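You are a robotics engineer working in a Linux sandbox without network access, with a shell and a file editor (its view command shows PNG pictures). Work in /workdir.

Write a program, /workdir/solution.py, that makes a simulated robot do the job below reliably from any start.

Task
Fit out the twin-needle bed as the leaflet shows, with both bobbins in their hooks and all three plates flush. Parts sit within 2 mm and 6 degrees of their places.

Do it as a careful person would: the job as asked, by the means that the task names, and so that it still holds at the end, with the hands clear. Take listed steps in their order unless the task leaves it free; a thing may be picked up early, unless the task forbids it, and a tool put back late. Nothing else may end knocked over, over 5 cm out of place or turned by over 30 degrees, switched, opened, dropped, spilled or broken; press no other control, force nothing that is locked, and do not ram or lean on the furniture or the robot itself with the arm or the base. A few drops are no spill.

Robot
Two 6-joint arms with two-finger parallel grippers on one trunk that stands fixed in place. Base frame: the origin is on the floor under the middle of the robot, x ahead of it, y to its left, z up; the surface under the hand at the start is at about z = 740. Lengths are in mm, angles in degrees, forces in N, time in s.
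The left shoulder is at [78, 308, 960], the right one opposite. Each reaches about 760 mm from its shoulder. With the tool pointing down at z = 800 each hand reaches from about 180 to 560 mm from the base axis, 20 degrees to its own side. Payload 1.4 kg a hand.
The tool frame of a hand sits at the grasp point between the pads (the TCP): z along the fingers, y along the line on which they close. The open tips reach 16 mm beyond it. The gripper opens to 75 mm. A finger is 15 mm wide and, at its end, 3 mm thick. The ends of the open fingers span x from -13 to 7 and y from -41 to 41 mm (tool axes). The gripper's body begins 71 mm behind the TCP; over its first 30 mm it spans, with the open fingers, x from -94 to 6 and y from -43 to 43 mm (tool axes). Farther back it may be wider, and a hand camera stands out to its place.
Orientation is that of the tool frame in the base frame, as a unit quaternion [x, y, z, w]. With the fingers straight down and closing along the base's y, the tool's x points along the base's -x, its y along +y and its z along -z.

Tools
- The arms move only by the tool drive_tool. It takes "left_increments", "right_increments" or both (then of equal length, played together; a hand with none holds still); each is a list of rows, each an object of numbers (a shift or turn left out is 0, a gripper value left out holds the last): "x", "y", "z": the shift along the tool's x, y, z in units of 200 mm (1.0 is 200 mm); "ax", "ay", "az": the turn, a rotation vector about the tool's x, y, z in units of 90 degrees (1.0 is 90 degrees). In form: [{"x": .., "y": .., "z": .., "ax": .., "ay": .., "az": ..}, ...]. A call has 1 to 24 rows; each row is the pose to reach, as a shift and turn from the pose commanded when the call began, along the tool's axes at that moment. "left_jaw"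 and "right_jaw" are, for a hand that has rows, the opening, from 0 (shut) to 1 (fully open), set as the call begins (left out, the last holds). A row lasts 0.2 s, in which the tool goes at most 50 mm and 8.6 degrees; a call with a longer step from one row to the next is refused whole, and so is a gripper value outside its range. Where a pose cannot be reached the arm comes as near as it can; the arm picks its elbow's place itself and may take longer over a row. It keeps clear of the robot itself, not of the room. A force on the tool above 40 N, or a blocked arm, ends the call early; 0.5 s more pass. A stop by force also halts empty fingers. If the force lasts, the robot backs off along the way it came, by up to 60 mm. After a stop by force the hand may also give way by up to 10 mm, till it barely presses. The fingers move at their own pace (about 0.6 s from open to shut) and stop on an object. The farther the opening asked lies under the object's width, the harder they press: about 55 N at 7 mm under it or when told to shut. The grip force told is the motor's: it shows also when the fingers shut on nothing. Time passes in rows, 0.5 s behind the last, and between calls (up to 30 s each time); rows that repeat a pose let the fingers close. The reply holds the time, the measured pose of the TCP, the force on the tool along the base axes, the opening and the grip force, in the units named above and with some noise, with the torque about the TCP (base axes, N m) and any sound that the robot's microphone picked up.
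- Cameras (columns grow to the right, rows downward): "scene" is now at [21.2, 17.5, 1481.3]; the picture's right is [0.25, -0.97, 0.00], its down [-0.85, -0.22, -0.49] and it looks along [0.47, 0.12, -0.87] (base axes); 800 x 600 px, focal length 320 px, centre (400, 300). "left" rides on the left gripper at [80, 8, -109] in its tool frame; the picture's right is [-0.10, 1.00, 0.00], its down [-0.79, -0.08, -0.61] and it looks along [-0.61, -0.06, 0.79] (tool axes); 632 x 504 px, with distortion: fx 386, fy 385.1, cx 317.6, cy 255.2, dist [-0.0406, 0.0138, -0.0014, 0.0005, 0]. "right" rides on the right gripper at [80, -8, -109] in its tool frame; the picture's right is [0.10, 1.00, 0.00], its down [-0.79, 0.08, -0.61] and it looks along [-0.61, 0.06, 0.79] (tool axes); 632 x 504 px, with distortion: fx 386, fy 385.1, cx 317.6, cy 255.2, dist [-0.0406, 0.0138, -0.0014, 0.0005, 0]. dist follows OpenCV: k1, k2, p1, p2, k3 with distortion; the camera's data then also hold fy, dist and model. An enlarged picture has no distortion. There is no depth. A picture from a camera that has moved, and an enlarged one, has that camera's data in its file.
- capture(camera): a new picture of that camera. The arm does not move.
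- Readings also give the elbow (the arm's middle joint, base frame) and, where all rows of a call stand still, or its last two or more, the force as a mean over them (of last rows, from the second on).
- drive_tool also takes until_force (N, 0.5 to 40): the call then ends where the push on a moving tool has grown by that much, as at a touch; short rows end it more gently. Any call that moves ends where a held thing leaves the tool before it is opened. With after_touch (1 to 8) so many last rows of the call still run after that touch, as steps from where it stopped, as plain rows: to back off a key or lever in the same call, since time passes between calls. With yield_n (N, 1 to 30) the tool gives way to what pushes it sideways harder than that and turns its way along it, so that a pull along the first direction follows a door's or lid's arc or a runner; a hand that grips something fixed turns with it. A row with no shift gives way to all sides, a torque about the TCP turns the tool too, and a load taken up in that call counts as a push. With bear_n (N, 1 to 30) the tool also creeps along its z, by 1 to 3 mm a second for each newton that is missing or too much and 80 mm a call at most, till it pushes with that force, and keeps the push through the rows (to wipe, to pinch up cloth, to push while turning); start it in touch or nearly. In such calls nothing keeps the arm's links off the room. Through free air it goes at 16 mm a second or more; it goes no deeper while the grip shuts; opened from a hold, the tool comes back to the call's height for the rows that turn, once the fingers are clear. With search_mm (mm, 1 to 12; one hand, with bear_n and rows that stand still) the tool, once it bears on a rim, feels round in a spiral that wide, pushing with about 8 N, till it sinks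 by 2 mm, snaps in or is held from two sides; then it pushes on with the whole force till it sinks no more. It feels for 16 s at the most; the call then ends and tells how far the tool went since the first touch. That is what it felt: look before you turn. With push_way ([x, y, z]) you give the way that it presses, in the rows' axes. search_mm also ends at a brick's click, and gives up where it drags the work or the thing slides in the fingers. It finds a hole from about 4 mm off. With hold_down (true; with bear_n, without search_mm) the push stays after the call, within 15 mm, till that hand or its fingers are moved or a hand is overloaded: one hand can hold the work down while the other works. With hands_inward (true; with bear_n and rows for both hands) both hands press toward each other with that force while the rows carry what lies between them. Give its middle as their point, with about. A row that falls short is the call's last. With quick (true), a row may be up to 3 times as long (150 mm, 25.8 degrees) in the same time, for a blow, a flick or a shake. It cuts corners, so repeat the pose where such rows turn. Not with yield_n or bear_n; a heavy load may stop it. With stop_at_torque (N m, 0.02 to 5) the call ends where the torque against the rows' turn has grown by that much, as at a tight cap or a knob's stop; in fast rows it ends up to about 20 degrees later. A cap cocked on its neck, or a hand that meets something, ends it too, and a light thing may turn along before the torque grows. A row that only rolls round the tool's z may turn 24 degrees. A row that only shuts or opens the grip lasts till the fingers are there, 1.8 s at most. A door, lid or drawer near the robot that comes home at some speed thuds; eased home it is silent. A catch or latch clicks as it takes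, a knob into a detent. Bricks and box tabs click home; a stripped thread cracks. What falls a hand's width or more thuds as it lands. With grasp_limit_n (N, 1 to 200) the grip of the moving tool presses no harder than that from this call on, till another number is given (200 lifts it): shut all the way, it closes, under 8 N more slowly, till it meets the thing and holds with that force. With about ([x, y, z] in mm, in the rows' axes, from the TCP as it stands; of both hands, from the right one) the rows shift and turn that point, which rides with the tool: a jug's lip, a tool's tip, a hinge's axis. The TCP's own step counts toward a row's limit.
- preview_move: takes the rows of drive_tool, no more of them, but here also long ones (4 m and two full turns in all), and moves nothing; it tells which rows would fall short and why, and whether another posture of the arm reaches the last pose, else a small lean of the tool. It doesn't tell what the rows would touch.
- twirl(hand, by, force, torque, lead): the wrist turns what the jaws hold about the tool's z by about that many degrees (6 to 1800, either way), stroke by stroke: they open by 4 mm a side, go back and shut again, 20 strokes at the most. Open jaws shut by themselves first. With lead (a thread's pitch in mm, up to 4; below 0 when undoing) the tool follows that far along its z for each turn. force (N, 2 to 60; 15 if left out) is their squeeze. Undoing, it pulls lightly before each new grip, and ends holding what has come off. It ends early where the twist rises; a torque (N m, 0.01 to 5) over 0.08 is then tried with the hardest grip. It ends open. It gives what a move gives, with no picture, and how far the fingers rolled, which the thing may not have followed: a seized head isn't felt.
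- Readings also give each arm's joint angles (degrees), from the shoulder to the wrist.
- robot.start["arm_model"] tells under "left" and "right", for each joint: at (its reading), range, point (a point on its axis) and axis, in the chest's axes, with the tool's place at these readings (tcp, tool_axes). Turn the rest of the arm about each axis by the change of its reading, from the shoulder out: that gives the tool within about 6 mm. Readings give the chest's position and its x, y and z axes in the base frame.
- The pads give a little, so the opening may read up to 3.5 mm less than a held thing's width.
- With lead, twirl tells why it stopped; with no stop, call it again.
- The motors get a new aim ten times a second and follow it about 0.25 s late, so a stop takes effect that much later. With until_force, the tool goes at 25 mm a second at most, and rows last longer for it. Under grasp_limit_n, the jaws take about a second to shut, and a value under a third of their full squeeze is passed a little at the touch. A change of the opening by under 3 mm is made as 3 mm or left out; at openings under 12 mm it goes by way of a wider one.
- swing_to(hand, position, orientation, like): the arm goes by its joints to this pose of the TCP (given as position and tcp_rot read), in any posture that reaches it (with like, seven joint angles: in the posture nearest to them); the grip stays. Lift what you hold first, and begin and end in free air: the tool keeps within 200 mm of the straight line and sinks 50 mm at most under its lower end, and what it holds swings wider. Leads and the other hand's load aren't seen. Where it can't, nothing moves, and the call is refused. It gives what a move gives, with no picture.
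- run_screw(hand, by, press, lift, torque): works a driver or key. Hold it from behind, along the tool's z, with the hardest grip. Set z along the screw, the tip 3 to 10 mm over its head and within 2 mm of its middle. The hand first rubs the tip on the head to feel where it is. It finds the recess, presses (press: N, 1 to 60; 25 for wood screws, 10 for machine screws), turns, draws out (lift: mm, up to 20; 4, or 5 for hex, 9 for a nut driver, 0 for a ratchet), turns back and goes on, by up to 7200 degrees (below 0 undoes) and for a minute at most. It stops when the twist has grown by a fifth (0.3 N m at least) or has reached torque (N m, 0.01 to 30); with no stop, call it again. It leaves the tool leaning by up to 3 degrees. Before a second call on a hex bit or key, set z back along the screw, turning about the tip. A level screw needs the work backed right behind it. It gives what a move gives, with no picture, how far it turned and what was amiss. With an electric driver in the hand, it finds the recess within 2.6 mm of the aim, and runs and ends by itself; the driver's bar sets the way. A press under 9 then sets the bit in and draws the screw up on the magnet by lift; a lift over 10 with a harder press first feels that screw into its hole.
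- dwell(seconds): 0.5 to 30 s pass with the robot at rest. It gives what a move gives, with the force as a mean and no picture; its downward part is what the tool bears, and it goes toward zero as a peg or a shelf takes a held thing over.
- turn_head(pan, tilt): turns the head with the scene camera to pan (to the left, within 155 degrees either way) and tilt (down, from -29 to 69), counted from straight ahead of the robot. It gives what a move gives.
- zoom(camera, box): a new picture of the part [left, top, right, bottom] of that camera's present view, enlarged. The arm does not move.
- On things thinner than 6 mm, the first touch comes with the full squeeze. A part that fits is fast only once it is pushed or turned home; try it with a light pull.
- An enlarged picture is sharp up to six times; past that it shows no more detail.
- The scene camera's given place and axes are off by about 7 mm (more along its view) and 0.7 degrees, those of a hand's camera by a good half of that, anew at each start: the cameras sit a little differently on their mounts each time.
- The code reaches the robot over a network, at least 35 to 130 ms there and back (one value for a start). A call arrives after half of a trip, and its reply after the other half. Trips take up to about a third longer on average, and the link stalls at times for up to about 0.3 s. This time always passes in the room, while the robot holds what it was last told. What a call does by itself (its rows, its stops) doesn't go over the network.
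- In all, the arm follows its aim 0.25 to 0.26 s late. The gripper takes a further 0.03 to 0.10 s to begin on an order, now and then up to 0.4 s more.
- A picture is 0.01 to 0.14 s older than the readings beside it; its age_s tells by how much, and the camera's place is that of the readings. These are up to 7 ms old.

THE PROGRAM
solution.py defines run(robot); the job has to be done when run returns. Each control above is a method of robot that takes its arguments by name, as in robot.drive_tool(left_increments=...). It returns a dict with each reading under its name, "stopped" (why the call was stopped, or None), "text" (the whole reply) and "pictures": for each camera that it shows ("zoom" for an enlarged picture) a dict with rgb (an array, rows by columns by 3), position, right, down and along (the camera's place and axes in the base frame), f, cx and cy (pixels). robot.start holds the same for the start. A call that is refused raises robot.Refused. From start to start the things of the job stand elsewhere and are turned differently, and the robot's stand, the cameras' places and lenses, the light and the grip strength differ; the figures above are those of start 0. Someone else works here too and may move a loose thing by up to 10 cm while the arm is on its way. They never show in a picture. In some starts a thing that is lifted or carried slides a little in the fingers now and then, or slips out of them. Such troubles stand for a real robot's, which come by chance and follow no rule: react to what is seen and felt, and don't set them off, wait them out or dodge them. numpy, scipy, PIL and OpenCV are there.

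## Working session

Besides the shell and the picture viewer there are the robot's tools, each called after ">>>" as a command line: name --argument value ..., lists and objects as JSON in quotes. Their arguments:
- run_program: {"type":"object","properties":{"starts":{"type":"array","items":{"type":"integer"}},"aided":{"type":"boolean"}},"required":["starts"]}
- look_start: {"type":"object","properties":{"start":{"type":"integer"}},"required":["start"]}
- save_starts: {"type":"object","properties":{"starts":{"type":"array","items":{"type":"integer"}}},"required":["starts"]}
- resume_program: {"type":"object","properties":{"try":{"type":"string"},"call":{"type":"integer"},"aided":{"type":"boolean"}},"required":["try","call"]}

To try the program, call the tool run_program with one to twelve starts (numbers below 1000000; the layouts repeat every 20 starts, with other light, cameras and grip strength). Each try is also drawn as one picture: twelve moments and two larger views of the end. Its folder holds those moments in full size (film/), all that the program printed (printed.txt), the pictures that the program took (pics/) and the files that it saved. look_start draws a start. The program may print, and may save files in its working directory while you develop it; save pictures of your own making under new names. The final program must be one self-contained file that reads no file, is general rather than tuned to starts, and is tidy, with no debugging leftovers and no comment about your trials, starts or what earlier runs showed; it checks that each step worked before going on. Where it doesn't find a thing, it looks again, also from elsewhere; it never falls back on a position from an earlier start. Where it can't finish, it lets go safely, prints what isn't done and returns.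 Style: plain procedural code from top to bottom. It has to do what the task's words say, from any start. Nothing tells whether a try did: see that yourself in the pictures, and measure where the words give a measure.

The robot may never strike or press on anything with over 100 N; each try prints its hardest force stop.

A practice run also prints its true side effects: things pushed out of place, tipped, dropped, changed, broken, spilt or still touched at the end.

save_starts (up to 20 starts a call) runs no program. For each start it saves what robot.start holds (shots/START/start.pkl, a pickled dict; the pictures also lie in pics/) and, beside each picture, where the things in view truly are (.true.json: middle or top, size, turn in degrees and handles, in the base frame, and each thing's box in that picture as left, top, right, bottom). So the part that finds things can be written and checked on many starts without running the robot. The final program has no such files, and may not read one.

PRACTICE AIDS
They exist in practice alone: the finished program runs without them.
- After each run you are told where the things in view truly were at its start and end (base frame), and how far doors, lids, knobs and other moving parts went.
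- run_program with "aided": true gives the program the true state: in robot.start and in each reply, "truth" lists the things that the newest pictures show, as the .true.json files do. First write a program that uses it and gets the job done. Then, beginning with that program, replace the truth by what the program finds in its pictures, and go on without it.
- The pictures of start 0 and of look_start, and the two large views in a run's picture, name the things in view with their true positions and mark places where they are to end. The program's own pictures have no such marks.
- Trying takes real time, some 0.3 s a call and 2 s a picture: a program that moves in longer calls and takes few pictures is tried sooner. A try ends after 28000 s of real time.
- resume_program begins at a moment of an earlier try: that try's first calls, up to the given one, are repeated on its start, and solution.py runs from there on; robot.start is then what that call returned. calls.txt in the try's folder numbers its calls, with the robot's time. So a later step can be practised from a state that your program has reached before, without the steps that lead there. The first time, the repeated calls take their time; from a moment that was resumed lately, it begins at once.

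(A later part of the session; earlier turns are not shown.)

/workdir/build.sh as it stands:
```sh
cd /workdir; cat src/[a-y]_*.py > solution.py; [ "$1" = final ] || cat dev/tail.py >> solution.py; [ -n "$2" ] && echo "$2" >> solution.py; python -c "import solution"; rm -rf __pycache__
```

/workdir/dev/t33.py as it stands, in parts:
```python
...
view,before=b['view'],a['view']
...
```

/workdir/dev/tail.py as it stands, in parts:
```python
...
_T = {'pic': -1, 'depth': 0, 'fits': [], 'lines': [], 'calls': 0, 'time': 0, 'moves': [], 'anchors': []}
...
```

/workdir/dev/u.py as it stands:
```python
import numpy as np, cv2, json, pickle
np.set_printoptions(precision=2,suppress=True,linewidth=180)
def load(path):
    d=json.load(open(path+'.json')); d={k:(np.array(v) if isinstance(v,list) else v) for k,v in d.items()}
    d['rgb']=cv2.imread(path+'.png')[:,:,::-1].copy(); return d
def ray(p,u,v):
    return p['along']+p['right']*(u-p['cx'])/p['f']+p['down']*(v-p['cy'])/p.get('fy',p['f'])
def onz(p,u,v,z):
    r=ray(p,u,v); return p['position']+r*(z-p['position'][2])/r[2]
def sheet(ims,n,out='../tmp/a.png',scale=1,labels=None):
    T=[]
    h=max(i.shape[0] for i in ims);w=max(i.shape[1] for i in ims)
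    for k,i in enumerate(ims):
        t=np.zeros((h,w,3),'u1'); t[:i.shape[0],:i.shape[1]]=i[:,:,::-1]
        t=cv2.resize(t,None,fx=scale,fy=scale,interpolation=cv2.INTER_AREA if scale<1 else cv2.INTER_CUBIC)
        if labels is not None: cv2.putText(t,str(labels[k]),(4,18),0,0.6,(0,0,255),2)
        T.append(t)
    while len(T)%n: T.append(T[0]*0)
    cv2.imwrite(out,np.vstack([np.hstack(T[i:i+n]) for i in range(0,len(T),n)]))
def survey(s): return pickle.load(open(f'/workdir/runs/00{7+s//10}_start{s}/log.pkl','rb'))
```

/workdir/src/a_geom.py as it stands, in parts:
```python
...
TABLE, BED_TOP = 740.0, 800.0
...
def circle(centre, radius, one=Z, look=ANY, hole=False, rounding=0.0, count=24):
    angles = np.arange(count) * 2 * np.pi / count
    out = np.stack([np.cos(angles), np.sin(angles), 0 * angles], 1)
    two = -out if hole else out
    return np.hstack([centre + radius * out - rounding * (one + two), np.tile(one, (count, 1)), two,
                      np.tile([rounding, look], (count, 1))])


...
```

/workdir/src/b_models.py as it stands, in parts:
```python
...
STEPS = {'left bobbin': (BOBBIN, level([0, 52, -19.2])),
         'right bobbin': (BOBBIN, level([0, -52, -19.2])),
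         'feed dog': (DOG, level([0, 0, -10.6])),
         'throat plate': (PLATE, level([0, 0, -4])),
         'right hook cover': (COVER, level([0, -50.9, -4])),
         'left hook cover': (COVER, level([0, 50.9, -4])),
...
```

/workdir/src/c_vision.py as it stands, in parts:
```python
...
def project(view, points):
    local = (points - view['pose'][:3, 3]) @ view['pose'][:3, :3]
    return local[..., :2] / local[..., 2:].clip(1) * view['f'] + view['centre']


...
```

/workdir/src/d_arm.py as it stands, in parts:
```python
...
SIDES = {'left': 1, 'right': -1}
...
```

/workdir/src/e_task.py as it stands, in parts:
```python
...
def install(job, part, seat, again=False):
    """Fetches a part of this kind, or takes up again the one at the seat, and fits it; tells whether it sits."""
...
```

>>> run_program --starts '[84,85,86,87,88,89,91,93,96,102,103,112]'

```text
start 84: the program ran to its end; ended at 752 s after 507 calls; force stops 0; side effects: none; picture: runs/033_start84/film.png
truly, at the start (base frame, mm): topstitch bobbin middle [542.0, -146.0, 762.0], turned -112.0 degrees; hook cover middle [362.0, 270.0, 765.0], turned 22.0 degrees; topstitch bobbin middle [597.0, -168.0, 762.0], turned -112.0 degrees; hook cover middle [455.0, 307.0, 765.0], turned 22.0 degrees; twin feed dog middle [486.0, -124.0, 762.0], turned -22.0 degrees; brass throat plate middle [279.0, 237.0, 759.0], turned 22.0 degrees; edge guide middle [426.0, -100.0, 758.0], turned -112.0 degrees; bobbin board middle [509.0, -133.0, 750.0], turned -112.0 degrees; plate board middle [372.0, 274.0, 748.0], turned -68.0 degrees; tension disc middle [550.0, -515.0, 759.0], turned -90.0 degrees
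truly, at the end (base frame, mm): hook cover middle [550.0, 59.0, 804.0], turned 90.0 degrees; hook cover middle [550.0, 161.0, 804.0], turned 90.0 degrees; twin feed dog middle [550.0, 110.0, 794.0], turned 90.0 degrees; brass throat plate middle [550.0, 110.0, 798.0], turned 90.0 degrees; edge guide middle [491.0, 61.0, 809.0], turned -90.0 degrees; plate board middle [372.0, 274.0, 748.0], turned -68.0 degrees; tension disc middle [550.0, -515.0, 759.0], turned -90.0 degrees; tension disc middle [610.0, -515.0, 759.0], turned -90.0 degrees; bobbin board middle [509.0, -133.0, 750.0], turned -112.0 degrees; disc board middle [610.0, -575.0, 750.0], turned -90.0 degrees; felt washer middle [670.0, -515.0, 759.0], turned -90.0 degrees
truly, parts that move: blue kit box lid flap turns from 90 (shut) to 0 (open) degrees: 0 at the start, 0 to 0 on the way, 0 at the end
The bed is fitted out.

start 85: the program ran to its end; ended at 562 s after 390 calls; force stops 0; side effects: none; picture: runs/033_start85/film.png
truly, at the start (base frame, mm): topstitch bobbin middle [503.0, -125.0, 762.0], turned -60.0 degrees; hook cover middle [459.0, 327.0, 765.0], turned -7.0 degrees; topstitch bobbin middle [555.0, -95.0, 762.0], turned -60.0 degrees; hook cover middle [558.0, 315.0, 765.0], turned -7.0 degrees; twin feed dog middle [451.0, -154.0, 762.0], turned 30.0 degrees; brass throat plate middle [370.0, 338.0, 759.0], turned -7.0 degrees; edge guide middle [394.0, -186.0, 758.0], turned -60.0 degrees; bobbin board middle [472.0, -142.0, 750.0], turned -60.0 degrees; plate board middle [469.0, 326.0, 748.0], turned -97.0 degrees; tension disc middle [550.0, -515.0, 759.0], turned -90.0 degrees
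truly, at the end (base frame, mm): hook cover middle [550.0, 59.0, 804.0], turned -90.0 degrees; hook cover middle [550.0, 161.0, 804.0], turned -90.0 degrees; twin feed dog middle [550.0, 110.0, 794.0], turned 90.0 degrees; brass throat plate middle [550.0, 110.0, 798.0], turned -90.0 degrees; edge guide middle [491.0, 61.0, 809.0], turned -90.0 degrees; plate board middle [469.0, 326.0, 748.0], turned -97.0 degrees; tension disc middle [550.0, -515.0, 759.0], turned -90.0 degrees; tension disc middle [610.0, -515.0, 759.0], turned -90.0 degrees; bobbin board middle [472.0, -142.0, 750.0], turned -60.0 degrees; disc board middle [610.0, -575.0, 750.0], turned -90.0 degrees; felt washer middle [670.0, -515.0, 759.0], turned -90.0 degrees
truly, parts that move: blue kit box lid flap turns from 90 (shut) to 0 (open) degrees: 0 at the start, 0 to 0 on the way, 0 at the end
The bed is fitted out.

start 86: the program ran to its end; ended at 602 s after 412 calls; force stops 0; side effects: none; picture: runs/033_start86/film.png
truly, at the start (base frame, mm): topstitch bobbin middle [435.0, -122.0, 762.0], turned -69.0 degrees; hook cover middle [389.0, 310.0, 765.0], turned 5.0 degrees; topstitch bobbin middle [491.0, -100.0, 762.0], turned -69.0 degrees; hook cover middle [488.0, 319.0, 765.0], turned 5.0 degrees; twin feed dog middle [379.0, -144.0, 762.0], turned 21.0 degrees; brass throat plate middle [299.0, 303.0, 759.0], turned 5.0 degrees; edge guide middle [318.0, -167.0, 758.0], turned -69.0 degrees; bobbin board middle [402.0, -135.0, 750.0], turned -69.0 degrees; plate board middle [399.0, 311.0, 748.0], turned -85.0 degrees
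truly, at the end (base frame, mm): topstitch bobbin middle [550.0, 162.0, 787.0], turned -21.0 degrees; hook cover middle [550.0, 161.0, 804.0], turned 90.0 degrees; topstitch bobbin middle [550.0, 58.0, 787.0], turned -51.0 degrees; hook cover middle [550.0, 59.0, 804.0], turned 90.0 degrees; twin feed dog middle [550.0, 110.0, 794.0], turned 90.0 degrees; brass throat plate middle [550.0, 110.0, 798.0], turned 90.0 degrees; edge guide middle [491.0, 61.0, 809.0], turned -89.0 degrees; plate board middle [399.0, 311.0, 748.0], turned -85.0 degrees; tension disc middle [550.0, -515.0, 759.0], turned -90.0 degrees; tension disc middle [610.0, -515.0, 759.0], turned -90.0 degrees; bobbin board middle [401.0, -134.0, 750.0], turned -68.0 degrees; disc board middle [610.0, -575.0, 750.0], turned -90.0 degrees; felt washer middle [670.0, -515.0, 759.0], turned -90.0 degrees
truly, parts that move: blue kit box lid flap turns from 90 (shut) to 0 (open) degrees: 0 at the start, 0 to 0 on the way, 0 at the end
The bed is fitted out.

start 87: the program ran to its end; ended at 754 s after 472 calls; force stops 0; side effects: none; picture: runs/033_start87/film.png
truly, at the start (base frame, mm): topstitch bobbin middle [529.0, -139.0, 762.0], turned -90.0 degrees; hook cover middle [389.0, 402.0, 765.0], turned 5.0 degrees; topstitch bobbin middle [589.0, -139.0, 762.0], turned -90.0 degrees; hook cover middle [488.0, 411.0, 765.0], turned 5.0 degrees; twin feed dog middle [469.0, -139.0, 762.0], turned 0.0 degrees; brass throat plate middle [299.0, 393.0, 759.0], turned 5.0 degrees; edge guide middle [404.0, -138.0, 758.0], turned -90.0 degrees; plate board middle [399.0, 402.0, 748.0], turned -85.0 degrees; bobbin board middle [494.0, -139.0, 750.0], turned -90.0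 degrees; tension disc middle [550.0, -465.0, 759.0], turned -90.0 degrees; tension disc middle [610.0, -465.0, 759.0], turned -90.0 degrees
truly, at the end (base frame, mm): hook cover middle [550.0, 109.0, 804.0], turned -90.0 degrees; hook cover middle [550.0, 211.0, 804.0], turned -90.0 degrees; twin feed dog middle [550.0, 160.0, 794.0], turned 91.0 degrees; brass throat plate middle [550.0, 160.0, 798.0], turned 90.0 degrees; edge guide middle [491.0, 111.0, 809.0], turned -90.0 degrees; plate board middle [398.0, 402.0, 748.0], turned -85.0 degrees; tension disc middle [550.0, -465.0, 759.0], turned -90.0 degrees; tension disc middle [610.0, -465.0, 759.0], turned -90.0 degrees; disc board middle [610.0, -525.0, 750.0], turned -90.0 degrees; bobbin board middle [494.0, -139.0, 750.0], turned -90.0 degrees; felt washer middle [670.0, -465.0, 759.0], turned -90.0 degrees
truly, parts that move: blue kit box lid flap turns from 90 (shut) to 0 (open) degrees: 0 at the start, 0 to 0 on the way, 0 at the end
The bed is fitted out.

start 88: the program ran to its end; ended at 634 s after 419 calls; force stops 0; side effects: none; picture: runs/033_start88/film.png
truly, at the start (base frame, mm): topstitch bobbin middle [427.0, -164.0, 762.0], turned -118.0 degrees; hook cover middle [385.0, 325.0, 765.0], turned -2.0 degrees; topstitch bobbin middle [480.0, -193.0, 762.0], turned -118.0 degrees; hook cover middle [485.0, 321.0, 765.0], turned -2.0 degrees; twin feed dog middle [374.0, -136.0, 762.0], turned -28.0 degrees; brass throat plate middle [295.0, 328.0, 759.0], turned -2.0 degrees; edge guide middle [317.0, -105.0, 758.0], turned -118.0 degrees; bobbin board middle [396.0, -148.0, 750.0], turned -118.0 degrees; plate board middle [395.0, 325.0, 748.0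], turned -92.0 degrees; tension disc middle [550.0, -515.0, 759.0], turned -90.0 degrees; tension disc middle [610.0, -515.0, 759.0], turned -90.0 degrees
truly, at the end (base frame, mm): hook cover middle [550.0, 160.0, 804.0], turned -90.0 degrees; hook cover middle [550.0, 59.0, 804.0], turned -90.0 degrees; twin feed dog middle [550.0, 110.0, 794.0], turned 90.0 degrees; brass throat plate middle [550.0, 110.0, 798.0], turned -90.0 degrees; edge guide middle [491.0, 60.0, 809.0], turned -90.0 degrees; plate board middle [395.0, 325.0, 748.0], turned -92.0 degrees; tension disc middle [550.0, -515.0, 759.0], turned -90.0 degrees; bobbin board middle [396.0, -148.0, 750.0], turned -118.0 degrees; tension disc middle [610.0, -515.0, 759.0], turned -90.0 degrees; disc board middle [610.0, -575.0, 750.0], turned -90.0 degrees; felt washer middle [670.0, -515.0, 759.0], turned -90.0 degrees
truly, parts that move: blue kit box lid flap turns from 90 (shut) to 0 (open) degrees: 0 at the start, 0 to 0 on the way, 0 at the end
The bed is fitted out.

start 89: the program ran to its end; ended at 539 s after 376 calls; force stops 0; side effects: none; picture: runs/033_start89/film.png
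truly, at the start (base frame, mm): topstitch bobbin middle [449.0, -145.0, 762.0], turned -84.0 degrees; hook cover middle [448.0, 337.0, 765.0], turned 15.0 degrees; topstitch bobbin middle [508.0, -139.0, 762.0], turned -84.0 degrees; hook cover middle [545.0, 363.0, 765.0], turned 15.0 degrees; twin feed dog middle [389.0, -150.0, 762.0], turned 6.0 degrees; brass throat plate middle [361.0, 315.0, 759.0], turned 15.0 degrees; edge guide middle [324.0, -156.0, 758.0], turned -84.0 degrees; bobbin board middle [414.0, -148.0, 750.0], turned -84.0 degrees; plate board middle [458.0, 340.0, 748.0], turned -75.0 degrees; tension disc middle [550.0, -515.0, 759.0], turned -90.0 degrees
truly, at the end (base frame, mm): hook cover middle [550.0, 59.0, 804.0], turned -90.0 degrees; hook cover middle [550.0, 160.0, 804.0], turned 90.0 degrees; twin feed dog middle [550.0, 110.0, 794.0], turned 90.0 degrees; brass throat plate middle [550.0, 110.0, 798.0], turned 90.0 degrees; edge guide middle [491.0, 61.0, 809.0], turned -90.0 degrees; plate board middle [458.0, 340.0, 748.0], turned -75.0 degrees; tension disc middle [550.0, -515.0, 759.0], turned -90.0 degrees; bobbin board middle [414.0, -148.0, 750.0], turned -84.0 degrees; tension disc middle [610.0, -515.0, 759.0], turned -90.0 degrees; disc board middle [610.0, -575.0, 750.0], turned -90.0 degrees; felt washer middle [670.0, -515.0, 759.0], turned -90.0 degrees
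truly, parts that move: blue kit box lid flap turns from 90 (shut) to 0 (open) degrees: 0 at the start, 0 to 0 on the way, 0 at the end
The bed is fitted out.

start 91: the program ran to its end; ended at 518 s after 360 calls; force stops 0; side effects: none; picture: runs/033_start91/film.png
truly, at the start (base frame, mm): topstitch bobbin middle [488.0, 4.0, 762.0], turned -97.0 degrees; hook cover middle [434.0, 427.0, 765.0], turned 10.0 degrees; topstitch bobbin middle [548.0, -3.0, 762.0], turned -97.0 degrees; hook cover middle [533.0, 444.0, 765.0], turned 10.0 degrees; twin feed dog middle [429.0, 11.0, 762.0], turned -7.0 degrees; brass throat plate middle [346.0, 411.0, 759.0], turned 10.0 degrees; edge guide middle [364.0, 20.0, 758.0], turned -97.0 degrees; bobbin board middle [454.0, 8.0, 750.0], turned -97.0 degrees; plate board middle [444.0, 429.0, 748.0], turned -80.0 degrees
truly, at the end (base frame, mm): hook cover middle [550.0, 159.0, 804.0], turned -90.0 degrees; hook cover middle [550.0, 260.0, 804.0], turned -90.0 degrees; twin feed dog middle [550.0, 210.0, 794.0], turned 90.0 degrees; brass throat plate middle [550.0, 210.0, 798.0], turned -90.0 degrees; edge guide middle [491.0, 161.0, 809.0], turned -90.0 degrees; plate board middle [444.0, 429.0, 748.0], turned -80.0 degrees; tension disc middle [550.0, -415.0, 759.0], turned -90.0 degrees; tension disc middle [610.0, -415.0, 759.0], turned -90.0 degrees; disc board middle [610.0, -475.0, 750.0], turned -90.0 degrees; felt washer middle [670.0, -415.0, 759.0], turned -90.0 degrees; leaflet middle [749.0, 320.0, 873.0], turned -90.0 degrees
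truly, parts that move: blue kit box lid flap turns from 90 (shut) to 0 (open) degrees: 0 at the start, 0 to 0 on the way, 0 at the end
The bed is fitted out.

start 93: the program ran to its end; ended at 810 s after 512 calls; force stops 0; side effects: none; picture: runs/033_start93/film.png
truly, at the start (base frame, mm): topstitch bobbin middle [546.0, -160.0, 762.0], turned -119.0 degrees; hook cover middle [445.0, 319.0, 765.0], turned -3.0 degrees; topstitch bobbin middle [599.0, -190.0, 762.0], turned -119.0 degrees; hook cover middle [545.0, 313.0, 765.0], turned -3.0 degrees; twin feed dog middle [494.0, -131.0, 762.0], turned -29.0 degrees; brass throat plate middle [355.0, 324.0, 759.0], turned -3.0 degrees; edge guide middle [438.0, -99.0, 758.0], turned -119.0 degrees; bobbin board middle [516.0, -143.0, 750.0], turned -119.0 degrees; plate board middle [455.0, 318.0, 748.0], turned -93.0 degrees; tension disc middle [550.0, -515.0, 759.0], turned -90.0 degrees
truly, at the end (base frame, mm): hook cover middle [550.0, 59.0, 804.0], turned 90.0 degrees; hook cover middle [550.0, 160.0, 804.0], turned -90.0 degrees; twin feed dog middle [550.0, 110.0, 794.0], turned 90.0 degrees; brass throat plate middle [550.0, 110.0, 798.0], turned -90.0 degrees; edge guide middle [491.0, 61.0, 809.0], turned -90.0 degrees; plate board middle [455.0, 318.0, 748.0], turned -93.0 degrees; tension disc middle [550.0, -515.0, 759.0], turned -90.0 degrees; tension disc middle [610.0, -515.0, 759.0], turned -90.0 degrees; disc board middle [610.0, -575.0, 750.0], turned -90.0 degrees; bobbin board middle [516.0, -143.0, 750.0], turned -119.0 degrees; felt washer middle [670.0, -515.0, 759.0], turned -90.0 degrees
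truly, parts that move: blue kit box lid flap turns from 90 (shut) to 0 (open) degrees: 0 at the start, 0 to 0 on the way, 0 at the end
The bed is fitted out.

start 96: the program ran to its end; ended at 632 s after 430 calls; force stops 0; side effects: none; picture: runs/033_start96/film.png
truly, at the start (base frame, mm): topstitch bobbin middle [512.0, -153.0, 762.0], turned -90.0 degrees; hook cover middle [352.0, 339.0, 765.0], turned -6.0 degrees; topstitch bobbin middle [572.0, -154.0, 762.0], turned -90.0 degrees; hook cover middle [451.0, 328.0, 765.0], turned -6.0 degrees; twin feed dog middle [452.0, -153.0, 762.0], turned 0.0 degrees; brass throat plate middle [262.0, 348.0, 759.0], turned -6.0 degrees; edge guide middle [387.0, -152.0, 758.0], turned -90.0 degrees; plate board middle [362.0, 338.0, 748.0], turned -96.0 degrees; bobbin board middle [477.0, -153.0, 750.0], turned -90.0 degrees; tension disc middle [550.0, -515.0, 759.0], turned -90.0 degrees
truly, at the end (base frame, mm): hook cover middle [550.0, 59.0, 804.0], turned -90.0 degrees; hook cover middle [550.0, 160.0, 804.0], turned -90.0 degrees; twin feed dog middle [550.0, 110.0, 794.0], turned 90.0 degrees; brass throat plate middle [550.0, 110.0, 798.0], turned -90.0 degrees; edge guide middle [491.0, 61.0, 809.0], turned -90.0 degrees; plate board middle [362.0, 338.0, 748.0], turned -96.0 degrees; tension disc middle [550.0, -515.0, 759.0], turned -90.0 degrees; tension disc middle [610.0, -515.0, 759.0], turned -90.0 degrees; bobbin board middle [477.0, -152.0, 750.0], turned -90.0 degrees; disc board middle [610.0, -575.0, 750.0], turned -90.0 degrees; felt washer middle [670.0, -515.0, 759.0], turned -90.0 degrees
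truly, parts that move: blue kit box lid flap turns from 90 (shut) to 0 (open) degrees: 0 at the start, 0 to 0 on the way, 0 at the end
The bed is fitted out.

start 102: the program ran to its end; ended at 727 s after 466 calls; force stops 0; side effects: none; picture: runs/033_start102/film.png
truly, at the start (base frame, mm): topstitch bobbin middle [460.0, -176.0, 762.0], turned -109.0 degrees; hook cover middle [426.0, 312.0, 765.0], turned -6.0 degrees; topstitch bobbin middle [516.0, -196.0, 762.0], turned -109.0 degrees; hook cover middle [526.0, 301.0, 765.0], turned -6.0 degrees; twin feed dog middle [403.0, -157.0, 762.0], turned -19.0 degrees; brass throat plate middle [337.0, 322.0, 759.0], turned -6.0 degrees; edge guide middle [342.0, -135.0, 758.0], turned -109.0 degrees; bobbin board middle [427.0, -165.0, 750.0], turned -109.0 degrees; plate board middle [436.0, 311.0, 748.0], turned -96.0 degrees
truly, at the end (base frame, mm): hook cover middle [600.0, 9.0, 804.0], turned -90.0 degrees; hook cover middle [600.0, 111.0, 804.0], turned 90.0 degrees; twin feed dog middle [600.0, 60.0, 794.0], turned 90.0 degrees; brass throat plate middle [600.0, 61.0, 798.0], turned -90.0 degrees; edge guide middle [541.0, 11.0, 809.0], turned -90.0 degrees; plate board middle [436.0, 311.0, 748.0], turned -96.0 degrees; bobbin board middle [427.0, -165.0, 750.0], turned -109.0 degrees; tension disc middle [600.0, -565.0, 759.0], turned -90.0 degrees; tension disc middle [660.0, -565.0, 759.0], turned -90.0 degrees
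truly, parts that move: blue kit box lid flap turns from 90 (shut) to 0 (open) degrees: 0 at the start, 0 to 0 on the way, 0 at the end
The bed is fitted out.

start 103: the program ran to its end; ended at 1447 s after 885 calls; force stops 0; side effects: none; picture: runs/033_start103/film.png
truly, at the start (base frame, mm): topstitch bobbin middle [539.0, -195.0, 762.0], turned -56.0 degrees; hook cover middle [444.0, 232.0, 765.0], turned 17.0 degrees; topstitch bobbin middle [588.0, -161.0, 762.0], turned -56.0 degrees; hook cover middle [540.0, 262.0, 765.0], turned 17.0 degrees; twin feed dog middle [489.0, -229.0, 762.0], turned 34.0 degrees; brass throat plate middle [358.0, 206.0, 759.0], turned 17.0 degrees; edge guide middle [435.0, -264.0, 758.0], turned -56.0 degrees; bobbin board middle [509.0, -215.0, 750.0], turned -56.0 degrees; plate board middle [454.0, 235.0, 748.0], turned -73.0 degrees
truly, at the end (base frame, mm): topstitch bobbin middle [600.0, 112.0, 787.0], turned 31.0 degrees; hook cover middle [600.0, 9.0, 804.0], turned 90.0 degrees; hook cover middle [364.0, 25.0, 748.0], turned 62.0 degrees; twin feed dog middle [600.0, 60.0, 794.0], turned 90.0 degrees; brass throat plate middle [600.0, 60.0, 798.0], turned 90.0 degrees; edge guide middle [435.0, -265.0, 758.0], turned -56.0 degrees; plate board middle [454.0, 235.0, 748.0], turned -73.0 degrees; bobbin board middle [509.0, -215.0, 750.0], turned -56.0 degrees; tension disc middle [600.0, -565.0, 759.0], turned -90.0 degrees; tension disc middle [660.0, -565.0, 759.0], turned -90.0 degrees
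truly, parts that move: blue kit box lid flap turns from 90 (shut) to 0 (open) degrees: 0 at the start, 0 to 0 on the way, 0 at the end
Not fitted: left hook cover, edge guide

start 112: the program ran to its end; ended at 681 s after 431 calls; force stops 0; side effects: none; picture: runs/033_start112/film.png
truly, at the start (base frame, mm): topstitch bobbin middle [570.0, -271.0, 762.0], turned -76.0 degrees; hook cover middle [482.0, 223.0, 765.0], turned 2.0 degrees; topstitch bobbin middle [629.0, -257.0, 762.0], turned -76.0 degrees; hook cover middle [581.0, 227.0, 765.0], turned 2.0 degrees; twin feed dog middle [512.0, -286.0, 762.0], turned 14.0 degrees; brass throat plate middle [392.0, 220.0, 759.0], turned 2.0 degrees; edge guide middle [449.0, -301.0, 758.0], turned -76.0 degrees; plate board middle [492.0, 223.0, 748.0], turned -88.0 degrees; bobbin board middle [536.0, -280.0, 750.0], turned -76.0 degrees
truly, at the end (base frame, mm): hook cover middle [600.0, -40.0, 804.0], turned -90.0 degrees; hook cover middle [600.0, 60.0, 804.0], turned -90.0 degrees; twin feed dog middle [600.0, 10.0, 794.0], turned 90.0 degrees; brass throat plate middle [600.0, 10.0, 798.0], turned 90.0 degrees; edge guide middle [541.0, -40.0, 809.0], turned -90.0 degrees; bobbin board middle [536.0, -280.0, 750.0], turned -76.0 degrees; plate board middle [492.0, 223.0, 748.0], turned -88.0 degrees; tension disc middle [600.0, -615.0, 759.0], turned -90.0 degrees
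truly, parts that move: blue kit box lid flap turns from 90 (shut) to 0 (open) degrees: 0 at the start, 0 to 0 on the way, 0 at the end
The bed is fitted out.
```

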